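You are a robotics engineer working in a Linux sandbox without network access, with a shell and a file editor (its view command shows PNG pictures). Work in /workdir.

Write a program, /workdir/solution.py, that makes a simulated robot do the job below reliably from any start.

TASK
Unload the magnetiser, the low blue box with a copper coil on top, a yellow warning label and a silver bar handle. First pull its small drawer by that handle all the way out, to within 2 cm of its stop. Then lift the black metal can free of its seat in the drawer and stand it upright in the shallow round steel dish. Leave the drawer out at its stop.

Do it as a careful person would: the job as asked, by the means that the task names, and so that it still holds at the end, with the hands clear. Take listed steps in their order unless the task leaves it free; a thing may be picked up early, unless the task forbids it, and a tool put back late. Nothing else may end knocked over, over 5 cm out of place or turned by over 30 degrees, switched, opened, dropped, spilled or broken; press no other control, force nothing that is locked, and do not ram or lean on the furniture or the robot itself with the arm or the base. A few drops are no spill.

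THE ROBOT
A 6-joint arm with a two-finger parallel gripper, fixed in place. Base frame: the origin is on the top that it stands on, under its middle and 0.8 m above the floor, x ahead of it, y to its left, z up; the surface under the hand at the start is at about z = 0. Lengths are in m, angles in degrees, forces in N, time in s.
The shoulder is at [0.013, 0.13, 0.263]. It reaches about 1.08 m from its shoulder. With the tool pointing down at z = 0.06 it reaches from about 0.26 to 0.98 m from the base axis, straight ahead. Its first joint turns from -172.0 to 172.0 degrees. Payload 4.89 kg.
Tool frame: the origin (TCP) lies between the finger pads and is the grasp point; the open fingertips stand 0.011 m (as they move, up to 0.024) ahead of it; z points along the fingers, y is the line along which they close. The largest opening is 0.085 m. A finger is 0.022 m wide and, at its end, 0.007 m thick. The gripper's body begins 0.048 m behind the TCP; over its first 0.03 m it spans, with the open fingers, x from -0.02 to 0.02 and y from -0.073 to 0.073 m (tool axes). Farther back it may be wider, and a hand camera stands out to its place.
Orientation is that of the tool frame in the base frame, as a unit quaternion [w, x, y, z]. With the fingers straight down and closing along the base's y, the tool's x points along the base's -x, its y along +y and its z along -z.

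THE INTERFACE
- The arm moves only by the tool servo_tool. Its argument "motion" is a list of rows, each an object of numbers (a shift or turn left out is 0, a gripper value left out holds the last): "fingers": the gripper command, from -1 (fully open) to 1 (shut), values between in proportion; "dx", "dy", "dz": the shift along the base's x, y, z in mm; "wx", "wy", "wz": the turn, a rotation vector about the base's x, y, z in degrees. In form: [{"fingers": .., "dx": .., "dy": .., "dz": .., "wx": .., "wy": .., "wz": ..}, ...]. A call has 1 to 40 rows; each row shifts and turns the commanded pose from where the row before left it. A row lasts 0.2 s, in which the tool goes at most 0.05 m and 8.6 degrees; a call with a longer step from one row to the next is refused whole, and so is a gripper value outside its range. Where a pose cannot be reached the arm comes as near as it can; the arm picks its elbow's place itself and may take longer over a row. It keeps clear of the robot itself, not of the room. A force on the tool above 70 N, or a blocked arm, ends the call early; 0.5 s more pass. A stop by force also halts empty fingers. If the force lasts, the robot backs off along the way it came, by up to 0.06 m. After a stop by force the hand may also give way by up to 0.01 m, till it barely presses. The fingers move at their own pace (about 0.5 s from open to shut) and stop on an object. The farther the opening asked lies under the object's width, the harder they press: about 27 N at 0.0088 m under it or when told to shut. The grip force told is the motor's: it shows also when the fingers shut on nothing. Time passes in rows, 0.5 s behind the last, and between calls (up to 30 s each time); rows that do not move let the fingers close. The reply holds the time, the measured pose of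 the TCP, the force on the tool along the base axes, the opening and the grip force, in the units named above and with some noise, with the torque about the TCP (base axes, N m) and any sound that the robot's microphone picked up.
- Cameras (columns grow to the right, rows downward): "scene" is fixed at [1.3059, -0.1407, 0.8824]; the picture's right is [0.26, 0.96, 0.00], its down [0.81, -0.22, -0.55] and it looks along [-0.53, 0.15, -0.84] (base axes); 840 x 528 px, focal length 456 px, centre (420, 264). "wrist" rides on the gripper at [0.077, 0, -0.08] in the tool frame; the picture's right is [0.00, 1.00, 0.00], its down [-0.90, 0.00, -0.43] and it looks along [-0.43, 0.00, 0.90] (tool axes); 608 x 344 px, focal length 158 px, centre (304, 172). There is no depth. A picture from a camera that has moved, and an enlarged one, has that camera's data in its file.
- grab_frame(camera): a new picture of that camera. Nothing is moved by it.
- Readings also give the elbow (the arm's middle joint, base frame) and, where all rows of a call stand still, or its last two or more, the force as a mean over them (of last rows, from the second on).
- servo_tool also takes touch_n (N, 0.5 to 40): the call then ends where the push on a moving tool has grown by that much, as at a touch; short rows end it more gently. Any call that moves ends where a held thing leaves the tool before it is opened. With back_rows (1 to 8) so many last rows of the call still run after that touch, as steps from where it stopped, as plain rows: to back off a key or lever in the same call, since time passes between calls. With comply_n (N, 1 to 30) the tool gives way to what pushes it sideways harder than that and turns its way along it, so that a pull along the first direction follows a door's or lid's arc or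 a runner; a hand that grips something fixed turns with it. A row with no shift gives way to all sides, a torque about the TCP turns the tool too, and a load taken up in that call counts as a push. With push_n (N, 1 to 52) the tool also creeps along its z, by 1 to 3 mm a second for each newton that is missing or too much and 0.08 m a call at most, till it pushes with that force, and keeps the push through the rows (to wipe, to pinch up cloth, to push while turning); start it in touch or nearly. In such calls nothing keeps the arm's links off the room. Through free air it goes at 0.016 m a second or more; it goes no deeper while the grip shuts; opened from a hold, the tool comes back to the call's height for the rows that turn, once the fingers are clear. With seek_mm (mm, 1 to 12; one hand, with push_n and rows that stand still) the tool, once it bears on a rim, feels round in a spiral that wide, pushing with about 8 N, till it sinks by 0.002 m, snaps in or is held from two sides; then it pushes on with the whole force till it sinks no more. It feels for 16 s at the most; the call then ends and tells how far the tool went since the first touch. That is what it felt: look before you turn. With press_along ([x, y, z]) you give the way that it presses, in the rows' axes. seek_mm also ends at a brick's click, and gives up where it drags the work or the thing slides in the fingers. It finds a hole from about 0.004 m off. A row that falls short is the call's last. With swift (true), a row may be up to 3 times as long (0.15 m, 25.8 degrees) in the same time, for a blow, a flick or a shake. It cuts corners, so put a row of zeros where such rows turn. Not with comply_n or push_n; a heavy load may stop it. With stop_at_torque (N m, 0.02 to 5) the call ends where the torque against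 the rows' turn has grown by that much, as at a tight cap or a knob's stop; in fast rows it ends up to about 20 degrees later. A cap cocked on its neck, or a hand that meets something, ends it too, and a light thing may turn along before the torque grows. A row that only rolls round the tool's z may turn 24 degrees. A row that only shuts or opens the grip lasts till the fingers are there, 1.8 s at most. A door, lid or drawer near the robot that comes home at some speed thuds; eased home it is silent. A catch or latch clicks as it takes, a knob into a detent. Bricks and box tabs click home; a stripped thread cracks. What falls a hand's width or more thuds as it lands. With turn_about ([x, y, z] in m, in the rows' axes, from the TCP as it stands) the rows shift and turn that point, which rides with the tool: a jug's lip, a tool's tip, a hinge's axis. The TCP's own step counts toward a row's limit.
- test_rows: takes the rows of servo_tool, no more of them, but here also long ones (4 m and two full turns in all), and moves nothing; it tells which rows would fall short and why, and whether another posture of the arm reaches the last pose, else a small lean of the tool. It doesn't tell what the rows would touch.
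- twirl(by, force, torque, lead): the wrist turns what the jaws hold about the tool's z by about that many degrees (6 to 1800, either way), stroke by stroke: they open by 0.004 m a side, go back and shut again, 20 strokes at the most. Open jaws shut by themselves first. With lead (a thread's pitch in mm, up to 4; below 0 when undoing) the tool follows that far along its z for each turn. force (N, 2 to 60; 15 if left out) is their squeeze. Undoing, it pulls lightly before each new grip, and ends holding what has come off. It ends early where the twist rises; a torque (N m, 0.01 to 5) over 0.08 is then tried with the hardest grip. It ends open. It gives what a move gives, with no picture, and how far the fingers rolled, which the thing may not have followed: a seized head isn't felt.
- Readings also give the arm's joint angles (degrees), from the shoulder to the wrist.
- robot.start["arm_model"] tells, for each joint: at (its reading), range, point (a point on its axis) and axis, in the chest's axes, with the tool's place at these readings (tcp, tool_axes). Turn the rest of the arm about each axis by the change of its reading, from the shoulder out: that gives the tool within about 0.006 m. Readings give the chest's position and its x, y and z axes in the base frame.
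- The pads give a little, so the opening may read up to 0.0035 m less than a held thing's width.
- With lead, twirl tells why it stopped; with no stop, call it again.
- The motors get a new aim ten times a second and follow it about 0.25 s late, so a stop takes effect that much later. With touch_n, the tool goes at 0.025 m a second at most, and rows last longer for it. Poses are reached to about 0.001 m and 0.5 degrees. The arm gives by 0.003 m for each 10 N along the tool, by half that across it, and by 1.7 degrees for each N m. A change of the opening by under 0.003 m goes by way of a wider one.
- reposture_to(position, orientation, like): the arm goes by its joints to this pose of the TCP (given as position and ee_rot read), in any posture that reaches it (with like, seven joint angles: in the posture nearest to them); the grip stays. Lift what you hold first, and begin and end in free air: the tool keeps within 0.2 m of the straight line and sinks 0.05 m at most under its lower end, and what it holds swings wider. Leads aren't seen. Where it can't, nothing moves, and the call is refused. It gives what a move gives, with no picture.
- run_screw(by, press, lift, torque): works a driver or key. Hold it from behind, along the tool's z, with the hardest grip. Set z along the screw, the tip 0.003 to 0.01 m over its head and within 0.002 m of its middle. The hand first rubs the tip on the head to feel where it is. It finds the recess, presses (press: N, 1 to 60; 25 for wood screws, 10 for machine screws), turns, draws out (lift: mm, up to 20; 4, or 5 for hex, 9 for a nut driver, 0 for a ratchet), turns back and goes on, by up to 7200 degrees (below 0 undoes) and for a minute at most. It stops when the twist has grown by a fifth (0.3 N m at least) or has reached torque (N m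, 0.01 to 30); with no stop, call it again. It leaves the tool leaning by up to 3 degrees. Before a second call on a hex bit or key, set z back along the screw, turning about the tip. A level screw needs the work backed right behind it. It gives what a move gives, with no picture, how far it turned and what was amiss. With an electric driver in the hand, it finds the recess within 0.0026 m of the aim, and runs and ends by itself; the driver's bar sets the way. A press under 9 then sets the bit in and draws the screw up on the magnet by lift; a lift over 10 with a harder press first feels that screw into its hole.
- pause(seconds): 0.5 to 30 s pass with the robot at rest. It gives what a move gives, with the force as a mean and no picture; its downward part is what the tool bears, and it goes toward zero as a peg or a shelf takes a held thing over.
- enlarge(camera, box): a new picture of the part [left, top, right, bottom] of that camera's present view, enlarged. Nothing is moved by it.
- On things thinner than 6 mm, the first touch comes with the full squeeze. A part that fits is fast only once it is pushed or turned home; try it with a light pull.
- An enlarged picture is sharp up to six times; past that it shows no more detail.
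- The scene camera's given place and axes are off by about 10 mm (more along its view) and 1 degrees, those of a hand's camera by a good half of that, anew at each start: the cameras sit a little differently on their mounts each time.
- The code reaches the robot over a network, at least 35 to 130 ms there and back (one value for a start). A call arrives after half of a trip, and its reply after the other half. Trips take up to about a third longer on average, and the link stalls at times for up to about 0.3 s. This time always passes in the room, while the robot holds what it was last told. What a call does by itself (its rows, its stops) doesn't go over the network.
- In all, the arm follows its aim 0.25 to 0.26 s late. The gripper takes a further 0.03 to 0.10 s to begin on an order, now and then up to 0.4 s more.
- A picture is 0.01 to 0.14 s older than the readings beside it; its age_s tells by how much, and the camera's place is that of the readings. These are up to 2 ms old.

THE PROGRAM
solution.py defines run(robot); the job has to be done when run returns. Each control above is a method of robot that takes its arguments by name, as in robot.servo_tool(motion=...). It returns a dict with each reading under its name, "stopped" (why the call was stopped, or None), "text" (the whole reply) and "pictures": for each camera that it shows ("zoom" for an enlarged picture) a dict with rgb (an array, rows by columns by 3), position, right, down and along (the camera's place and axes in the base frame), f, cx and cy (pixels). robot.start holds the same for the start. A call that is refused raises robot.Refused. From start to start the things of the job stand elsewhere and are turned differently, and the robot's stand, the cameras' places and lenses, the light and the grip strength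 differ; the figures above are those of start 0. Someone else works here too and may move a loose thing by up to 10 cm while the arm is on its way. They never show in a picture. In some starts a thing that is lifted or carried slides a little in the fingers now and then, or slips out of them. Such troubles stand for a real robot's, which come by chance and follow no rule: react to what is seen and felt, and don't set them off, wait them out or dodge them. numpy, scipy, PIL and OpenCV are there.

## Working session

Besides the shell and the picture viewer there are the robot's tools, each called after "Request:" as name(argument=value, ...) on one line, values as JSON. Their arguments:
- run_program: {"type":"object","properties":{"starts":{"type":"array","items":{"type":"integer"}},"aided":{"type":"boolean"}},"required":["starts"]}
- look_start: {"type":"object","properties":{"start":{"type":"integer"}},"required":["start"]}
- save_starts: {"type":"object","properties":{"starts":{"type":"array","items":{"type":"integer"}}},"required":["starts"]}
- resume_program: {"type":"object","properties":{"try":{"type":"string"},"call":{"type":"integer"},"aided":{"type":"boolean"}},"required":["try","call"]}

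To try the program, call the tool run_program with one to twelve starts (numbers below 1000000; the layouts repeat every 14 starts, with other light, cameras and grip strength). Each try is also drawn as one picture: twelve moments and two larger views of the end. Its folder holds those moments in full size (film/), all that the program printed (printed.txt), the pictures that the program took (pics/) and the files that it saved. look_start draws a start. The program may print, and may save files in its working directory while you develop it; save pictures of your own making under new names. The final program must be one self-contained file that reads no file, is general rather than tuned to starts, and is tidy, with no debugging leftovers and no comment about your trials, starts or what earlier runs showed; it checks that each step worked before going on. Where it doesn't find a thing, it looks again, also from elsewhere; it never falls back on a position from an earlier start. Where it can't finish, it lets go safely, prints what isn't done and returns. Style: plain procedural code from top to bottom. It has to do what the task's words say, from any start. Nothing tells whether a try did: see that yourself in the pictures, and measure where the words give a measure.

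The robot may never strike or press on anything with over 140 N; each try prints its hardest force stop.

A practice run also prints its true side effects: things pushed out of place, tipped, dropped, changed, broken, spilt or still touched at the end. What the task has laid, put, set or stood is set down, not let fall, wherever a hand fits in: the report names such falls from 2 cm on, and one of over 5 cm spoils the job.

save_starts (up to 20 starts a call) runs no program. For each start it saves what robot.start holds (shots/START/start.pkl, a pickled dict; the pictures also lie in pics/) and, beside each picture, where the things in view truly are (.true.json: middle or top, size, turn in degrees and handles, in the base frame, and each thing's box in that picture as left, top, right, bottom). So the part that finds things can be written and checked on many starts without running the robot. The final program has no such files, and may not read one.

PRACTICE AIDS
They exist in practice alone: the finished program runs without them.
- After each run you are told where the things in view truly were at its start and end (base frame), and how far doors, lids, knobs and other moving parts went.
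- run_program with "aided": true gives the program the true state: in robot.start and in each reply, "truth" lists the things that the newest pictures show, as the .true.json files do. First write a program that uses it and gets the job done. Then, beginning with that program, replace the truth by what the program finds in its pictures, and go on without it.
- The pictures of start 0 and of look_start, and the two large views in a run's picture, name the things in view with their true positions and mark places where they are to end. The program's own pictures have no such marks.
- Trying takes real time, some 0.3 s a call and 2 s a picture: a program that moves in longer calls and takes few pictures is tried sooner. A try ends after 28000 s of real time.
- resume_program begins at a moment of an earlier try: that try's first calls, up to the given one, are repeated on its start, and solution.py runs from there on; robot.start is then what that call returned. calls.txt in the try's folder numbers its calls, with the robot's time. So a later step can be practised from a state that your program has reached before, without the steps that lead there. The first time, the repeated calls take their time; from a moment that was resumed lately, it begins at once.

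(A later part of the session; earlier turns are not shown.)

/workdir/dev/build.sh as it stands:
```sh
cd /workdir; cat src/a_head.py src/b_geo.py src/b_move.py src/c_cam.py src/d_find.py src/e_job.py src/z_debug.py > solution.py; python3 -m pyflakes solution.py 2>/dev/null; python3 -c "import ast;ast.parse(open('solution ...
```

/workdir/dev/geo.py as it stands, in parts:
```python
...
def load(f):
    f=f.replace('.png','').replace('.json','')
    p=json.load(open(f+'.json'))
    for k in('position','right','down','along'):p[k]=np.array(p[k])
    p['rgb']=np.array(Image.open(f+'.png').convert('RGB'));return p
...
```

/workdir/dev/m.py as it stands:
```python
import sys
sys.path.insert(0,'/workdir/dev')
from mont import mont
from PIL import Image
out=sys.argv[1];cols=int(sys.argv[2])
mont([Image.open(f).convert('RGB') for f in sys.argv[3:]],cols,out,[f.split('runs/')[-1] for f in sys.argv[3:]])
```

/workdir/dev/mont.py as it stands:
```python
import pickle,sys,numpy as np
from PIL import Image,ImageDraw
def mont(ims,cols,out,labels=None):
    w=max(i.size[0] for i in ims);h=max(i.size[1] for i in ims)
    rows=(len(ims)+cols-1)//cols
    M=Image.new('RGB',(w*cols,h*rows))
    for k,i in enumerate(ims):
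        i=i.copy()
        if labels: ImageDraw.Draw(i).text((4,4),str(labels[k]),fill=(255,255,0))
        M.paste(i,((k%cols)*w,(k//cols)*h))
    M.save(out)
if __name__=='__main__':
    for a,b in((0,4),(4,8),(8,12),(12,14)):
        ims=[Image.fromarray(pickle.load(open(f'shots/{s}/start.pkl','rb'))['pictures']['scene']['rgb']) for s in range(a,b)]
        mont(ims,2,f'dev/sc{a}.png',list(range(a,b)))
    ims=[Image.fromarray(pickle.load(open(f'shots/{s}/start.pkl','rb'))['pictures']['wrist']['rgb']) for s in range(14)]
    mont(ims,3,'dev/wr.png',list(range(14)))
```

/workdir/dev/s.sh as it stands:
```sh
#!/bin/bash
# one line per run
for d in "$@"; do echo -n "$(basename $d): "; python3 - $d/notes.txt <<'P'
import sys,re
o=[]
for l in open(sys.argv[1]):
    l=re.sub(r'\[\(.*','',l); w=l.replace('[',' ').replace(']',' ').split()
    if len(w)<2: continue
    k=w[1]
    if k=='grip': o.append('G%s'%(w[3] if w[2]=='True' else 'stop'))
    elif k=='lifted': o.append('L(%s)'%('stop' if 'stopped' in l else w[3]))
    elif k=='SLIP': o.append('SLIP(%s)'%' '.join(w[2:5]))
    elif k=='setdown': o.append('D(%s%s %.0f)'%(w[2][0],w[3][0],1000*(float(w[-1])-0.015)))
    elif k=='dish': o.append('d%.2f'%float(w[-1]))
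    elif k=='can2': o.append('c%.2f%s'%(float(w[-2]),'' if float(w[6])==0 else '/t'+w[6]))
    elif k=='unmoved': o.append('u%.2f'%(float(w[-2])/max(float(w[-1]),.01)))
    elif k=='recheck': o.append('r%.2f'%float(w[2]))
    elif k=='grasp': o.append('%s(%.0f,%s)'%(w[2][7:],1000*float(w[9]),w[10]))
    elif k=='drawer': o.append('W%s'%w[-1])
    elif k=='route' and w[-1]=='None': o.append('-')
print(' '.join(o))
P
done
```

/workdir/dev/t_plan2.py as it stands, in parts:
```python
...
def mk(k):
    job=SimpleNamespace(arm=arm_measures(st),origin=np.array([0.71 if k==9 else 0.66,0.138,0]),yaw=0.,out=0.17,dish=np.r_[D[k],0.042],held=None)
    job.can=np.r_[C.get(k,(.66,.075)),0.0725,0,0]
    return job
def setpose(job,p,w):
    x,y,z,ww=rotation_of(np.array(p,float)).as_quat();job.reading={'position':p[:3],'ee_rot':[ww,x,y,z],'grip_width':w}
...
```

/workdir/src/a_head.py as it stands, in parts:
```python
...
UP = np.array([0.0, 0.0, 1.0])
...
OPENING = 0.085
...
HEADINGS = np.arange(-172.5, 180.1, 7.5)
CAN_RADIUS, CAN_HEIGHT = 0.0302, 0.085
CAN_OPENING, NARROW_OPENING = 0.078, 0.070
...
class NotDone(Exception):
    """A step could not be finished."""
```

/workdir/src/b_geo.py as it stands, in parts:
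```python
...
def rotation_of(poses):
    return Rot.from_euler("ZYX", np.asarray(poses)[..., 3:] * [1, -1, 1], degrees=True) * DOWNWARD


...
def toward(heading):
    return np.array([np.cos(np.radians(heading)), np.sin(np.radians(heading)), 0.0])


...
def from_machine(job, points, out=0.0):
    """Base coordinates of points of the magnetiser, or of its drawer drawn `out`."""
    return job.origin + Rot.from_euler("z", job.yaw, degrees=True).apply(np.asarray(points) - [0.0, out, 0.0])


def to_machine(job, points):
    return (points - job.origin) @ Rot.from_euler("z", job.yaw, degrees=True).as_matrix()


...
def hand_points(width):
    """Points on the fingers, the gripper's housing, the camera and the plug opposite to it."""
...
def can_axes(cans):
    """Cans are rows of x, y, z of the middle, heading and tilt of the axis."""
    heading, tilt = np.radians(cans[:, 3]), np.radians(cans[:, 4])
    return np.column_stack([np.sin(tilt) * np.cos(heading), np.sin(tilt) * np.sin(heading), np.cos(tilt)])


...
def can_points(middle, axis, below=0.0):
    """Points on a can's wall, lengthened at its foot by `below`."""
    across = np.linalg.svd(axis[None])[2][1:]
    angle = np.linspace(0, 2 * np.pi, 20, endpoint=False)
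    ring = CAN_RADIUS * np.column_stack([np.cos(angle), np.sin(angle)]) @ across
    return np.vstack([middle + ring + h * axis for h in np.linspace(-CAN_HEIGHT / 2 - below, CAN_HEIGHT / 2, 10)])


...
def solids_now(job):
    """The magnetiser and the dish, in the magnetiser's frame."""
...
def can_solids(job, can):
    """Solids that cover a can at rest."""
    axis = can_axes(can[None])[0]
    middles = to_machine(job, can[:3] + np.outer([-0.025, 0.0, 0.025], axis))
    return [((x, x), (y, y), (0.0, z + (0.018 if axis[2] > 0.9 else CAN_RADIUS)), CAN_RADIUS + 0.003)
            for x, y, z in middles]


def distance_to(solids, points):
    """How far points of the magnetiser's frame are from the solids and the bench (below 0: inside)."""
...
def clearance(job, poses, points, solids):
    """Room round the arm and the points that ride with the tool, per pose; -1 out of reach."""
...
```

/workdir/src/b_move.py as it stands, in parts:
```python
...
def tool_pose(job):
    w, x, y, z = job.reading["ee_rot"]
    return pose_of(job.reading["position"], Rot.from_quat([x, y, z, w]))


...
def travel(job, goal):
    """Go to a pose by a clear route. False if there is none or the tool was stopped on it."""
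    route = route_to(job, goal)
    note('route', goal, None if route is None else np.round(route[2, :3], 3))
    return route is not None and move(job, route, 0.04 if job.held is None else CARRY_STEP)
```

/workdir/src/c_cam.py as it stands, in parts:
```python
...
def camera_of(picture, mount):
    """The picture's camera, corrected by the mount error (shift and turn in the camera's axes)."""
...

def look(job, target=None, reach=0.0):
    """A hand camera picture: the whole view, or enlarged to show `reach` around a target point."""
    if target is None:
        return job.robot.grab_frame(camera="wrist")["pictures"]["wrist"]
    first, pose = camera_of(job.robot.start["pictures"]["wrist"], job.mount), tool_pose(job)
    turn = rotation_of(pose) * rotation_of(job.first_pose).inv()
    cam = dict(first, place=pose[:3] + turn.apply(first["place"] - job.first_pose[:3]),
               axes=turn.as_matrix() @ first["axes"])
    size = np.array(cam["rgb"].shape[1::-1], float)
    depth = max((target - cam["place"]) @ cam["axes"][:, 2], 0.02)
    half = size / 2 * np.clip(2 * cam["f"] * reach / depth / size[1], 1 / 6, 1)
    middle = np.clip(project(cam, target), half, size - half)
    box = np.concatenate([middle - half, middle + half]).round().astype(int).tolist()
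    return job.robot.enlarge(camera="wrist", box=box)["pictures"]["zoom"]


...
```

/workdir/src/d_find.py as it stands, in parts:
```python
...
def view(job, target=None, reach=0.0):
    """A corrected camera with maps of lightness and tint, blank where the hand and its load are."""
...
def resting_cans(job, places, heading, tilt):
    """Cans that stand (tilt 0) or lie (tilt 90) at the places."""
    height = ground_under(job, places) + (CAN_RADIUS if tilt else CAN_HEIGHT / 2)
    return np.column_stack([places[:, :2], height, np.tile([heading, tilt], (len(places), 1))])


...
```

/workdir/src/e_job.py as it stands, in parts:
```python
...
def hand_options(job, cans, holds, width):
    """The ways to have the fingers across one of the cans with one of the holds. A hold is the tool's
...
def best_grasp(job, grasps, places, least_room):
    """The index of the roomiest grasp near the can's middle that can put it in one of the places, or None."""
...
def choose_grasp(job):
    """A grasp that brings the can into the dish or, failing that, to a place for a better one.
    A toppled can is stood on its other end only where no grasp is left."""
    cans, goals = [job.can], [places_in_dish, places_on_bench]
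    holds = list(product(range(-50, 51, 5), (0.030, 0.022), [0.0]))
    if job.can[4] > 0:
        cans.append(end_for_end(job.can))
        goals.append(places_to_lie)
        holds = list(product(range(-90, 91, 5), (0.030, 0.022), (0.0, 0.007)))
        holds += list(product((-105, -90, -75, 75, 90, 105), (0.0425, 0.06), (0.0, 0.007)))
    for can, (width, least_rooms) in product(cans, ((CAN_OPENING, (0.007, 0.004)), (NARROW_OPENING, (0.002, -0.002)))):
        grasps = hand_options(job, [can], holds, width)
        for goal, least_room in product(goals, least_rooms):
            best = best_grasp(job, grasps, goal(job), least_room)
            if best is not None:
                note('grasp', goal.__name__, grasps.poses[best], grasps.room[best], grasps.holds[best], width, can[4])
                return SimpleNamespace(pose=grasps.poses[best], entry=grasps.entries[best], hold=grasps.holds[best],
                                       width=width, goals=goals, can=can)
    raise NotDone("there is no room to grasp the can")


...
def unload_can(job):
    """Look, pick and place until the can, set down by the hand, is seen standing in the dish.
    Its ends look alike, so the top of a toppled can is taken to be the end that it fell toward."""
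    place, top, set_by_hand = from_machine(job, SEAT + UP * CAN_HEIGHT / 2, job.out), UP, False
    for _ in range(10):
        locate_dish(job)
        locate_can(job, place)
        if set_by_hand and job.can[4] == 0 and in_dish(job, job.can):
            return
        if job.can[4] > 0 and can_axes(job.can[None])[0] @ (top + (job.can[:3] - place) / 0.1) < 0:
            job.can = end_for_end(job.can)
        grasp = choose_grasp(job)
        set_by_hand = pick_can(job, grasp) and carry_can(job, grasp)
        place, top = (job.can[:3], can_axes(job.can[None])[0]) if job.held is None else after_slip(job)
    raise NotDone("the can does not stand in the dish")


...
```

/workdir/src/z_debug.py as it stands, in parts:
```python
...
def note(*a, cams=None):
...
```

Request:
resume_program(try="015_start121", call=54, aided=true)

```text
start 121: the program ran to its end; ended at 138 s after 13 calls; force stops 0; side effects: magnet can tipped; magnet can was dropped, not set down; magnet can was let fall 13 cm into its place; picture: runs/017_start121/film.png
truly, at the start (base frame, m): magnetiser drawer middle [0.71, 0.21, 0.048], slid to 0.0 (shut 0.0, open 0.17); steel parts dish middle [0.931, -0.043, 0.021], turned -15.0 degrees; balancing machine start button middle [0.347, 0.183, 0.074], slid to -0.0 (shut 0.0, open 0.006); armature middle [0.25, -0.03, 0.02], turned 7.0 degrees; magnetiser power switch middle [0.906, 0.165, 0.152], turned to -0.0 degrees (shut 0.0, open 90.0)
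truly, at the end (base frame, m): magnetiser drawer middle [0.71, 0.04, 0.048], slid to 0.1695 (shut 0.0, open 0.17); magnet can middle [0.843, 0.089, 0.03], turned -93.0 degrees; steel parts dish middle [0.931, -0.043, 0.021], turned -15.0 degrees; magnetiser power switch middle [0.906, 0.165, 0.152], turned to -0.0 degrees (shut 0.0, open 90.0); magnetiser pulse button middle [0.943, 0.173, 0.074], slid to -0.0 (shut 0.0, open 0.006); magnetiser voltage dial middle [0.98, 0.165, 0.152], turned to -0.0 degrees (shut 0.0, open 180.0); magnetiser dump button middle [1.017, 0.173, 0.074], slid to -0.0 (shut 0.0, open 0.006); magnetiser charge button middle [1.054, 0.173, 0.152], slid to -0.0 (shut 0.0, open 0.006)
truly, parts that move: magnetiser drawer slides from 0 (shut) to 170 (open) mm: 0 at the start, 0 to 170 on the way, 169.5 at the end; balancing machine start button slides from 0 (shut) to 6 (open) mm: -0 at the start, -0 to -0 on the way, -0 at the end; magnetiser power switch turns from 0 (shut) to 90 (open) degrees: -0 at the start, -0 to -0 on the way, -0 at the end; magnetiser voltage dial turns from 0 (shut) to 180 (open) degrees: -0 at the start, -0 to -0 on the way, -0 at the end; magnetiser pulse button slides from 0 (shut) to 6 (open) mm: -0 at the start, -0 to -0 on the way, -0 at the end; magnetiser charge button slides from 0 (shut) to 6 (open) mm: -0 at the start, -0 to -0 on the way, -0 at the end; magnetiser dump button slides from 0 (shut) to 6 (open) mm: -0 at the start, -0 to -0 on the way, -0 at the end
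1 0.0 0.16 -90 0
1 0.04 0.16 -90 0
1 0.09 0.16 -90 -15
-1 0.0 0.16 -90 0
-1 0.04 0.16 0 0
-1 0.09 0.16 0 30
```

```bash
cd /workdir && ls runs/017_start121/pics | grep png | tr '\n' ' '; python3 - <<'P'
import pickle,numpy as np
from PIL import Image
import sys; sys.path.insert(0,'dev')
from mont import mont
k,can,out=pickle.load(open('runs/017_start121/ends.pkl','rb'))
ims=[Image.fromarray((255*(o[3]['rgb']/255.)**0.6).astype(np.uint8)) for o in out]
o=[0,3,1,4,2,5]
mont([ims[i] for i in o],2,'dev/a.png',[str(out[i][:3]) for i in o])
P
```

```text
072_zoom.png 076_zoom.png 078_zoom.png 080_zoom.png 082_zoom.png 085_zoom.png 087_zoom.png 
```

View /workdir/dev/a.png

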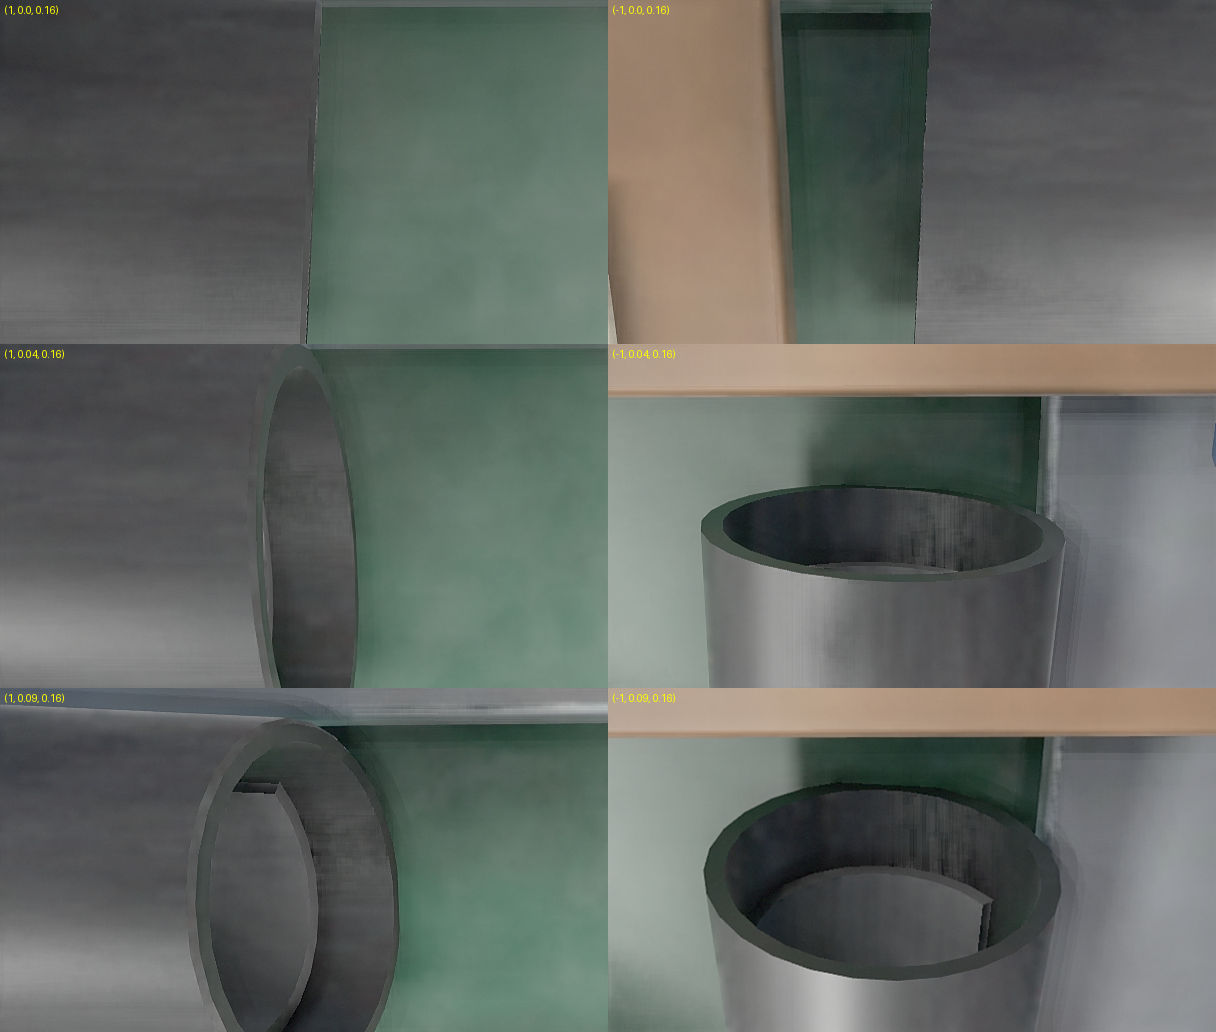

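```bash
cd /workdir && cat dev/t_lie2.py dev/t_lie.py dev/t_plan2.py; for r in runs/01[0-2]_start*; do bash dev/s.sh $r; done | grep "/t" | cut -c1-260
```

```text
import sys;sys.path.insert(0,'dev')
from t_plan2 import *
import t_plan2,io,contextlib
from multiprocessing import Pool
def case(k):
    job=mk(k);setpose(job,[.6,.06,.2,8,35,0],.078)
    row='%2d'%k
    for sp in places_to_lie(job):
        row+=' | %s'%sp[:2].round(2)
        for d in (-0.01,0.01):
            job.can=sp+[0,d,0,0,0]
            holds = list(product(range(-90, 91, 5), (0.030, 0.022), (0.0, 0.007)))+list(product((-105, -90, -75, 75, 90, 105), [0.0425], (0.0, 0.007)))
            g=hand_options(job,[job.can],holds,CAN_OPENING)
            r=''
            for nm,goal in (('D',places_in_dish),('B',places_on_bench)):
                b=best_grasp(job,g,goal(job),0.004)
                if b is not None: r='%s%2.0f/%+3.0f'%(nm,g.room[b]*1000,g.holds[b][0]);break
            row+=' %-8s'%(r or '-')
    return row
if __name__=='__main__':
    for l in Pool().imap(case,range(14)):print(l,flush=True)
import sys;sys.path.insert(0,'dev')
from t_plan2 import *
import t_plan2,io,contextlib
from multiprocessing import Pool
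def case(seed):
    rng=np.random.default_rng(seed)
    for _ in range(1000):
        k=rng.integers(14);job=mk(k)
        p=np.array([[rng.uniform(0.62,D[k][0]+0.03),rng.uniform(-0.08,0.11),0.]])
        if seed%5==0:p[0,:2]=np.array(D[k])+rng.uniform(-.025,.025,2)
        c=resting_cans(job,p,rng.uniform(0,360),90)[0]
        pts=to_machine(job,can_points(c[:3],can_axes(c[None])[0]))
        if distance_to(solids_now(job),pts).min()>-0.001:break
    job.can=c
    b=io.StringIO()
    with contextlib.redirect_stdout(b):
        print(seed,k,c[:4],end=' ');plan(job)
    return b.getvalue().replace('\n',' ')
if __name__=='__main__':
    import re
    for l in Pool().map(case,range(int(sys.argv[1]))):print(re.sub(' +',' ',l))
import pickle,time,sys
src=open('solution.py').read()
exec(src[:src.index('DEBUG = {}')])
def note(*a):pass
np.set_printoptions(precision=3,suppress=True,linewidth=220)
st=pickle.load(open('shots/0/start.pkl','rb'))
C={0:(.694,.074),3:(.688,.073),4:(.662,.098),5:(.653,.105),6:(.669,.119),8:(.667,.044),9:(.68,.075),10:(.694,.073),11:(.664,.118),12:(.66,.031)}
D=[(1.099,.027),(1.003,.047),(.952,-.006),(1.024,.027),(.914,.002),(1.01,.013),(1.065,-.001),(.982,.002),(.818,-.015),(.931,-.043),(.894,-.015),(.839,.019),(.816,-.057),(.919,-.036)]
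def mk(k):
    job=SimpleNamespace(arm=arm_measures(st),origin=np.array([0.71 if k==9 else 0.66,0.138,0]),yaw=0.,out=0.17,dish=np.r_[D[k],0.042],held=None)
    job.can=np.r_[C.get(k,(.66,.075)),0.0725,0,0]
    return job
def setpose(job,p,w):
    x,y,z,ww=rotation_of(np.array(p,float)).as_quat();job.reading={'position':p[:3],'ee_rot':[ww,x,y,z],'grip_width':w}
def plan(job):
    global note
    setpose(job,[.6,.06,.2,8,35,0],.078)
    t=time.time();log=[]
    note=lambda *a:log.append(a)
    try:
        g=choose_grasp(job);t1=time.time()
        setpose(job,shifted(g.pose,0.052*UP),.06)
        tt=rotation_of(g.pose).inv();job.held=tt.apply(g.can[:3]-g.pose[:3]),tt.apply(can_axes(g.can[None])[0]);job.can=None
        r=choose_release(job,g.goals,g.hold)
        print(log[0][1][7:],g.pose[3:].round(),'room %.3f'%log[0][3],g.hold,g.width,'FLIP' if g.can[4]>180 else '',log[1][1][7:],r.pose[3:].round(),r.route[2,:3],'%.0fs %.0fs'%(t1-t,time.time()-t1))
    except NotDone as e:print('FAIL',e,log)
if __name__=='__main__':
    for k in range(14):print(k,end=' ');plan(mk(k))
011_start1: W0.1698 d0.77 c0.78 (21,0.03) r0.88 G0.0607 L(0.0607) SLIP(0.7814 0.0629 0.1844) d0.77 c0.75/t90.625
011_start10: W0.1701 d0.95 c0.73 (16,0.03) r0.94 G0.0627 L(0.0627) SLIP(0.8525 0.0039 0.1846) d0.96 c0.39/t53.75 c0.78/t90.625
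011_start13: W0.17 d0.95 c0.75 (21,0.03) r0.90 G0.0621 L(0.0621) SLIP(0.747 0.0371 0.1826) d0.95 c0.52/t78.75 (3,0.022) r0.61 G0.0588 L(0.0588) SLIP(0.7996 0.067 0.1623) d0.95 c0.61/t89.375
011_start2: W0.1698 d0.97 c0.74 (15,0.03) r0.52 G0.0592 L(0.0592) SLIP(0.8685 0.0163 0.1721) d0.97 c0.57/t86.875
011_start4: W0.1699 d0.98 c0.73 (17,0.03) r0.97 G0.0621 L(0.0621) SLIP(0.7512 0.059 0.1854) d0.98 c0.59/t83.75
011_start7: W0.1702 d0.98 c0.77 (18,0.03) r0.87 G0.062 L(0.0616) SLIP(0.7497 0.0542 0.1828) d0.98 c0.64/t83.75
012_start10: W0.1701 d0.95 c0.76 in_dish(16,-5.) r0.61 G0.0619 L(stop) SLIP(0.6926 0.0719 0.1452) d0.95 c0.74 in_dish(15,-5.) r0.82 G0.0615 L(0.0615) SLIP(0.8511 0.0036 0.1844) d0.95 c0.73/t90. in_dish(8,-75.) r0.78 G0.0592 L(0.0589) u0.00 - - - - - D(TT 85)
012_start13: W0.1698 d0.95 c0.75 in_dish(15,-5.) r0.57 G0.0601 L(0.0591) SLIP(0.7467 0.0374 0.1835) d0.95 c0.59/t90. to_lie(13,90.) r0.74 G0.0616 L(0.0501) SLIP(0.7983 0.0236 0.0915) d0.95 c0.61/t90. in_dish(9,-75.) r0.72 G0.061 L(0.061) u0.00 - - - - - - - D(
012_start4: W0.1698 d0.98 c0.74 in_dish(14,0.) r0.79 G0.0589 L(0.0589) SLIP(0.7487 0.0597 0.1845) d0.94 c0.49/t90. in_dish(14,-65.) r0.64 G0.061 L(0.061) u0.00 - - - - - D(TT 87)
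012_start7: W0.1702 d0.98 c0.75 in_dish(19,-10.) r0.72 G0.0614 L(0.0572) SLIP(0.7019 0.0651 0.1863) d0.98 c0.87/t65.625 in_dish(18,-70.) r0.71 G0.0605 L(0.0586) u0.00 - - - - - - D(TT 88)
```

```bash
cd /workdir && ls shots; python3 - <<'P'
import json,glob
for k in range(14):
    try: t=json.load(open(f'shots/{k}/pics/000_scene.true.json'))
    except Exception as e: print(k,e); continue
    t=t if isinstance(t,list) else t.get('things',t)
    print(k,[(x['name'],[round(v,2) for v in x['centre']][:2]) for x in t if 'magnetiser' not in x['name']])
P
python3 dev/m.py dev/a.png 2 shots/9/pics/000_scene.png shots/8/pics/000_scene.png shots/12/pics/000_scene.png shots/11/pics/000_scene.png
```

```text
0
1
10
11
12
121
13
2
3
4
5
6
7
8
9
0 [('steel parts dish', [1.1, 0.03]), ('balancing machine start button', [0.3, 0.18]), ('balancing machine power switch', [0.22, 0.17])]
1 [('steel parts dish', [1.0, 0.05]), ('balancing machine start button', [0.3, 0.18]), ('balancing machine power switch', [0.22, 0.17])]
2 [('steel parts dish', [0.95, -0.01]), ('balancing machine start button', [0.3, 0.18]), ('balancing machine power switch', [0.22, 0.17]), ('armature', [0.2, -0.03]), ('balancing machine hood', [-0.01, 0.2])]
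3 [('steel parts dish', [1.02, 0.03])]
4 [('steel parts dish', [0.91, 0.0]), ('balancing machine start button', [0.3, 0.18]), ('balancing machine power switch', [0.22, 0.17]), ('armature', [0.2, -0.03])]
5 [('steel parts dish', [1.01, 0.01]), ('armature', [0.2, -0.03]), ('balancing machine start button', [0.3, 0.18]), ('balancing machine power switch', [0.22, 0.17])]
6 [('steel parts dish', [1.06, -0.0])]
7 [('steel parts dish', [0.98, 0.0]), ('armature', [0.2, -0.03])]
8 [('steel parts dish', [0.82, -0.01]), ('armature', [0.2, -0.03])]
9 [('steel parts dish', [0.93, -0.04]), ('armature', [0.25, -0.03])]
10 [('steel parts dish', [0.89, -0.01]), ('balancing machine start button', [0.3, 0.18]), ('balancing machine power switch', [0.22, 0.17]), ('armature', [0.2, -0.03])]
11 [('steel parts dish', [0.84, 0.02]), ('balancing machine start button', [0.3, 0.18]), ('balancing machine power switch', [0.22, 0.17])]
12 [('steel parts dish', [0.82, -0.06]), ('armature', [0.2, -0.03])]
13 [('steel parts dish', [0.92, -0.04]), ('balancing machine start button', [0.3, 0.18]), ('balancing machine power switch', [0.22, 0.17]), ('armature', [0.2, -0.03])]
```

View /workdir/dev/a.png

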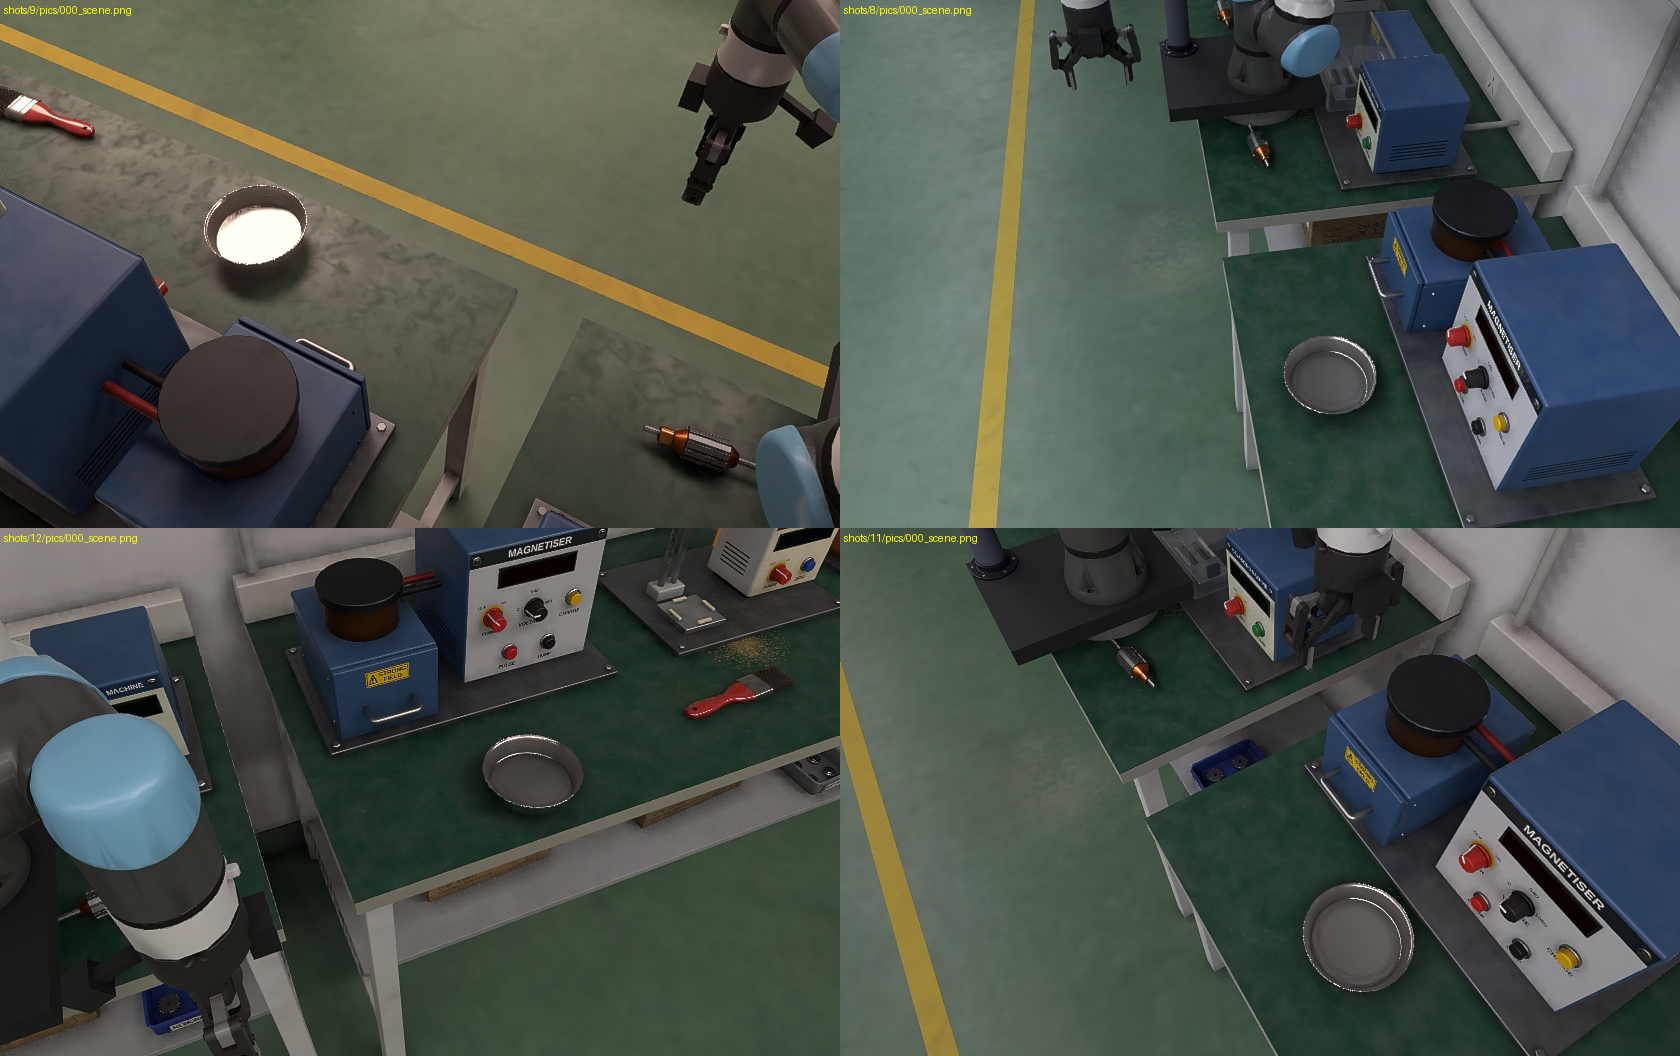

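```bash
cd /workdir && bash dev/build.sh && cat > dev/t_lie3.py <<'E'
import sys;sys.path.insert(0,'dev')
from t_plan2 import *
from multiprocessing import Pool
XS=(0.16,0.20,0.24,0.28,0.32,0.36,0.40)
def case(a):
    k,h=a
    job=mk(k);setpose(job,[.6,.06,.2,8,35,0],.078)
    rows=['layout %d heading %d dish %s'%(k,h,to_machine(job,job.dish).round(2))]
    for y in (-0.075,-0.11,-0.15,-0.19):
        row='%6.3f'%y
        for x in XS:
            c=resting_cans(job,from_machine(job,[[x,y,0.]]),h,90)[0]
            pts=to_machine(job,can_points(c[:3],can_axes(c[None])[0]))
            pts[:,2]=0.02
            if np.linalg.norm((c[:3]-job.dish)[:2])<0.08 or distance_to(solids_now(job),pts).min()<0.012: row+='  #      ';continue
            holds = list(product((-75,-60,-45,45,60,75), (0.030,), (0.0,)))
            g=hand_options(job,[c],holds,CAN_OPENING)
            r=''
            for nm,goal in (('D',places_in_dish),('B',places_on_bench)):
                b=best_grasp(job,g,goal(job),0.004)
                if b is not None: r='%s%2.0f/%+3.0f'%(nm,g.room[b]*1000,g.holds[b][0]);break
            row+=' %-8s'%(r or '-')
        rows.append(row)
    return '\n'.join(rows)
if __name__=='__main__':
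    print(XS)
    for l in Pool().imap(case,[(k,h) for k in (9,8,13,10,2,0) for h in (180,225)]):print(l,flush=True)
E
time OMP_NUM_THREADS=1 python3 dev/t_lie3.py
```

```text
(0.16, 0.2, 0.24, 0.28, 0.32, 0.36, 0.4)
layout 9 heading 180 dish [ 0.22 -0.18  0.04]
-0.075  #        #        #        #       D 8/-75  D 9/-60  D 5/-45 
-0.110  #        #        #        #        #       D 7/-60  -       
-0.150  #        #        #        #        #       D 8/-60  -       
-0.190  #        #        #        #        #       D 4/-60  -       
layout 9 heading 225 dish [ 0.22 -0.18  0.04]
-0.075  #        #        #        #        #        #        #      
-0.110  #        #        #        #        #       D 8/+45  -       
-0.150  #        #        #        #        #       -        -       
-0.190  #        #        #        #        #       -        -       
layout 8 heading 180 dish [ 0.16 -0.15  0.04]
-0.075  #        #        #       D 9/-75  D 9/-75  D 9/-60  D 9/-60 
-0.110  #        #        #        #       D15/-75  D15/-75  D13/-60 
-0.150  #        #        #        #       D15/-75  D15/-75  D13/-60 
-0.190  #        #        #        #       D15/-75  D15/-75  D13/-60 
layout 8 heading 225 dish [ 0.16 -0.15  0.04]
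-0.075  #        #        #        #        #        #        #      
-0.110  #        #        #        #       D15/-75  D15/-75  D13/-45 
-0.150  #        #        #        #       D15/-75  D13/-45  D13/-45 
-0.190  #        #        #        #       D15/-75  D13/-45  D13/-45 
layout 13 heading 180 dish [ 0.26 -0.17  0.04]
-0.075 D 9/-75   #        #        #        #       D 8/-75  D 8/-60 
-0.110  #        #        #        #        #        #       D 7/-60 
-0.150  #        #        #        #        #        #       D13/-60 
-0.190  #        #        #        #        #        #       D13/-60 
layout 13 heading 225 dish [ 0.26 -0.17  0.04]
-0.075  #        #        #        #        #        #        #      
-0.110  #        #        #        #        #        #       D13/+60 
-0.150  #        #        #        #        #        #       -       
-0.190  #        #        #        #        #        #       -       
layout 10 heading 180 dish [ 0.23 -0.15  0.04]
-0.075  #        #        #        #        #       D 9/-75  D 7/-60 
-0.110  #        #        #        #        #        #       D 7/-60 
-0.150  #        #        #        #        #        #       D13/-60 
-0.190  #        #        #        #        #        #       D 7/-60 
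layout 10 heading 225 dish [ 0.23 -0.15  0.04]
-0.075  #        #        #        #        #        #        #      
-0.110  #        #        #        #        #        #       D13/+60 
-0.150  #        #        #        #        #        #       D13/-60 
-0.190  #        #        #        #        #       -        D 8/-45 
layout 2 heading 180 dish [ 0.29 -0.14  0.04]
-0.075 -         #        #        #        #        #        #      
-0.110 -         #        #        #        #        #        #      
-0.150 -         #        #        #        #        #        #      
-0.190 -         #        #        #        #        #        #      
layout 2 heading 225 dish [ 0.29 -0.14  0.04]
-0.075  #        #        #        #        #        #        #      
-0.110 -         #        #        #        #        #        #      
-0.150  #        #        #        #        #        #        #      
-0.190 -         #        #        #        #        #        #      
layout 0 heading 180 dish [ 0.44 -0.11  0.04]
-0.075 B 9/-75  B 9/-75  B 9/-75  B 9/-75   #        #        #      
-0.110 B12/-75  B15/-75  B15/-75  B15/-75   #        #        #      
-0.150 -        -        B15/-75  B15/-75   #        #        #      
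-0.190 -        B 5/-75  B15/-75  B15/-75  B15/-75   #        #      
layout 0 heading 225 dish [ 0.44 -0.11  0.04]
-0.075  #        #        #        #        #        #        #      
-0.110 -        D 8/+60  D 8/+60  D 7/+60   #        #        #      
-0.150 B 6/-75  D12/+60  D13/+45  D13/+45   #        #        #      
-0.190 -        D13/+45  D13/+45  D13/+45  D13/+45   #        #      
real	0m13.244s
user	0m20.715s
sys	0m0.684s
```

```bash
cd /workdir && cat > dev/t_lie4.py <<'E'
import sys;sys.path.insert(0,'dev')
from t_plan2 import *
from multiprocessing import Pool
HS=(135,180,210,240,270,315)
def case(k):
    job=mk(k);setpose(job,[.6,.06,.2,8,35,0],.078)
    row='%2d %s'%(k,to_machine(job,job.dish).round(2)[:2])
    for h in HS:
        row+=' |'
        for d in (-0.012,0.012):
            c=resting_cans(job,(job.dish+d*toward(h+90))[None],h,90)[0]
            holds = list(product((-75,-60,-45,45,60,75), (0.030,), (0.0,0.007)))
            g=hand_options(job,[c],holds,CAN_OPENING)
            r=''
            for nm,goal in (('D',places_in_dish),('B',places_on_bench)):
                b=best_grasp(job,g,goal(job),0.002)
                if b is not None: r='%s%2.0f/%+3.0f'%(nm,g.room[b]*1000,g.holds[b][0]);break
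            row+=' %-7s'%(r or '-')
    return row
if __name__=='__main__':
    print(HS)
    for l in Pool().imap(case,range(14)):print(l,flush=True)
E
time OMP_NUM_THREADS=1 python3 dev/t_lie4.py
```

```text
(135, 180, 210, 240, 270, 315)
 0 [ 0.44 -0.11] | -       -       | D 3/-60 -       | -       D 3/+60 | -       -       | -       -       | -       -      
 1 [ 0.34 -0.09] | -       -       | D 3/-60 D 3/-60 | D 3/-60 D 3/-60 | -       D 3/-60 | -       D 3/+60 | -       -      
 2 [ 0.29 -0.14] | -       D 3/-60 | -       -       | D 3/-60 -       | D 3/-60 D 3/-60 | -       D 3/+60 | -       -      
 3 [ 0.36 -0.11] | D 3/+60 -       | D 3/-60 D 3/-60 | D 3/-60 D 3/-60 | -       D 3/+60 | -       B 6/-75 | -       -      
 4 [ 0.25 -0.14] | -       -       | -       -       | D 3/-60 -       | D 3/-60 D 3/-60 | -       D 3/+60 | -       -      
 5 [ 0.35 -0.12] | D 3/-60 -       | D 3/-60 D 3/-60 | D 3/-60 D 2/-60 | -       D 3/+60 | -       D 3/+60 | -       -      
 6 [ 0.4  -0.14] | D 3/-60 -       | D 3/-60 D 3/-60 | D 3/-60 D 3/+60 | -       D 3/+60 | -       -       | -       -      
 7 [ 0.32 -0.14] | -       -       | -       -       | D 3/-60 -       | D 3/-60 D 3/+60 | -       D 3/+60 | -       -      
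 8 [ 0.16 -0.15] | -       -       | -       -       | -       -       | -       -       | D 3/-60 D 3/-60 | D 6/-75 D 6/-75
 9 [ 0.22 -0.18] | D 6/-75 D 6/-75 | -       -       | D 6/-75 D 6/-75 | D 6/-75 D 6/-75 | -       D 6/-75 | -       D 6/-75
10 [ 0.23 -0.15] | D 6/-75 D 6/-75 | D 6/-75 D 6/-75 | D 6/-75 D 6/-75 | D 6/-75 D 6/-75 | D 6/-75 D 6/-75 | -       D 6/-75
11 [ 0.18 -0.12] | D 6/-75 D 6/-75 | D 5/-75 D 6/-75 | -       -       | D 6/-75 D 6/-75 | D 6/-75 D 6/-75 | D 6/-75 D 6/-75
12 [ 0.16 -0.2 ] | -       D 4/-75 | D 3/-75 -       | -       -       | D 4/-75 D 3/-60 | D 6/-75 D 6/-75 | D 6/-75 D 6/-75
13 [ 0.26 -0.17] | D 6/-75 D 6/-75 | D 6/-75 D 6/-75 | D 6/-75 D 6/-75 | D 6/-75 D 6/-75 | -       D 6/-75 | -       D 6/-75
real	0m22.169s
user	0m39.925s
sys	0m1.958s
```

```bash
cd /workdir && python3 - <<'P'
import re
p='src/c_cam.py'; s=open(p).read()
old=s[s.index('def look(job'):s.index('    size = np.array(cam["rgb"]')]
new='''def camera_at(job, pose):
    """The hand camera as it would be with the tool in a pose."""
    first = camera_of(job.robot.start["pictures"]["wrist"], job.mount)
    turn = rotation_of(pose) * rotation_of(job.first_pose).inv()
    return dict(first, place=pose[:3] + turn.apply(first["place"] - job.first_pose[:3]),
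                axes=turn.as_matrix() @ first["axes"])


def look(job, target=None, reach=0.0):
    """A hand camera picture: the whole view, or enlarged to show `reach` around a target point."""
    if target is None:
        return job.robot.grab_frame(camera="wrist")["pictures"]["wrist"]
    cam = camera_at(job, tool_pose(job))
'''
open(p,'w').write(s.replace(old,new))

p='src/d_find.py'; s=open(p).read()
s=s.rstrip('\n')+'''


def view_of_rim(job, rim, axis, around):
    """A close view of the rim of a toppled can, edge on and `around` degrees from above. None if out of reach."""
    outward = Rot.from_rotvec(around * axis, degrees=True).apply(UP - axis[2] * axis)
    outward /= np.linalg.norm(outward)
    headings = sorted(HEADINGS[::4], key=lambda heading: abs(heading - tool_pose(job)[3]))
    for distance, heading, lean in product((0.15, 0.19, 0.23), headings, (0, 20)):
        pose = np.array([0.0, 0.0, 0.0, heading, lean, 0.0])
        cam = camera_at(job, pose)
        pose[:3] = rim + distance * outward - 0.01 * axis - cam["place"]
        room = clearance(job, pose[None], hand_points(OPENING), solids_now(job) + can_solids(job, job.can))[0]
        if room > 0.012 and -outward @ cam["axes"][:, 2] > 0.75 and travel(job, pose):
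            return view(job, rim, 0.02)
    return None


def turn_top_out(job):
    axis = can_axes(job.can[None])[0]
    for around, end in product((0, 30, -30), (1, -1)):
        cam = view_of_rim(job, job.can[:3] + end * CAN_HEIGHT / 2 * axis, end * axis, around * end)
        note('rim', around, end, job.can, cams=[] if cam is None else [cam])


'''
open(p,'w').write(s)
p='src/e_job.py'; s=open(p).read()
s=s.replace('''        if job.can[4] > 0 and can_axes''','''        if job.can[4] > 0:
            turn_top_out(job)
            raise NotDone("dev")
        if job.can[4] > 0 and can_axes''')
open(p,'w').write(s)
P
echo '{"seed":5,"range":[0.15,1.0]}' > dev/drop.json; bash dev/build.sh
```

```text
(no output)
```

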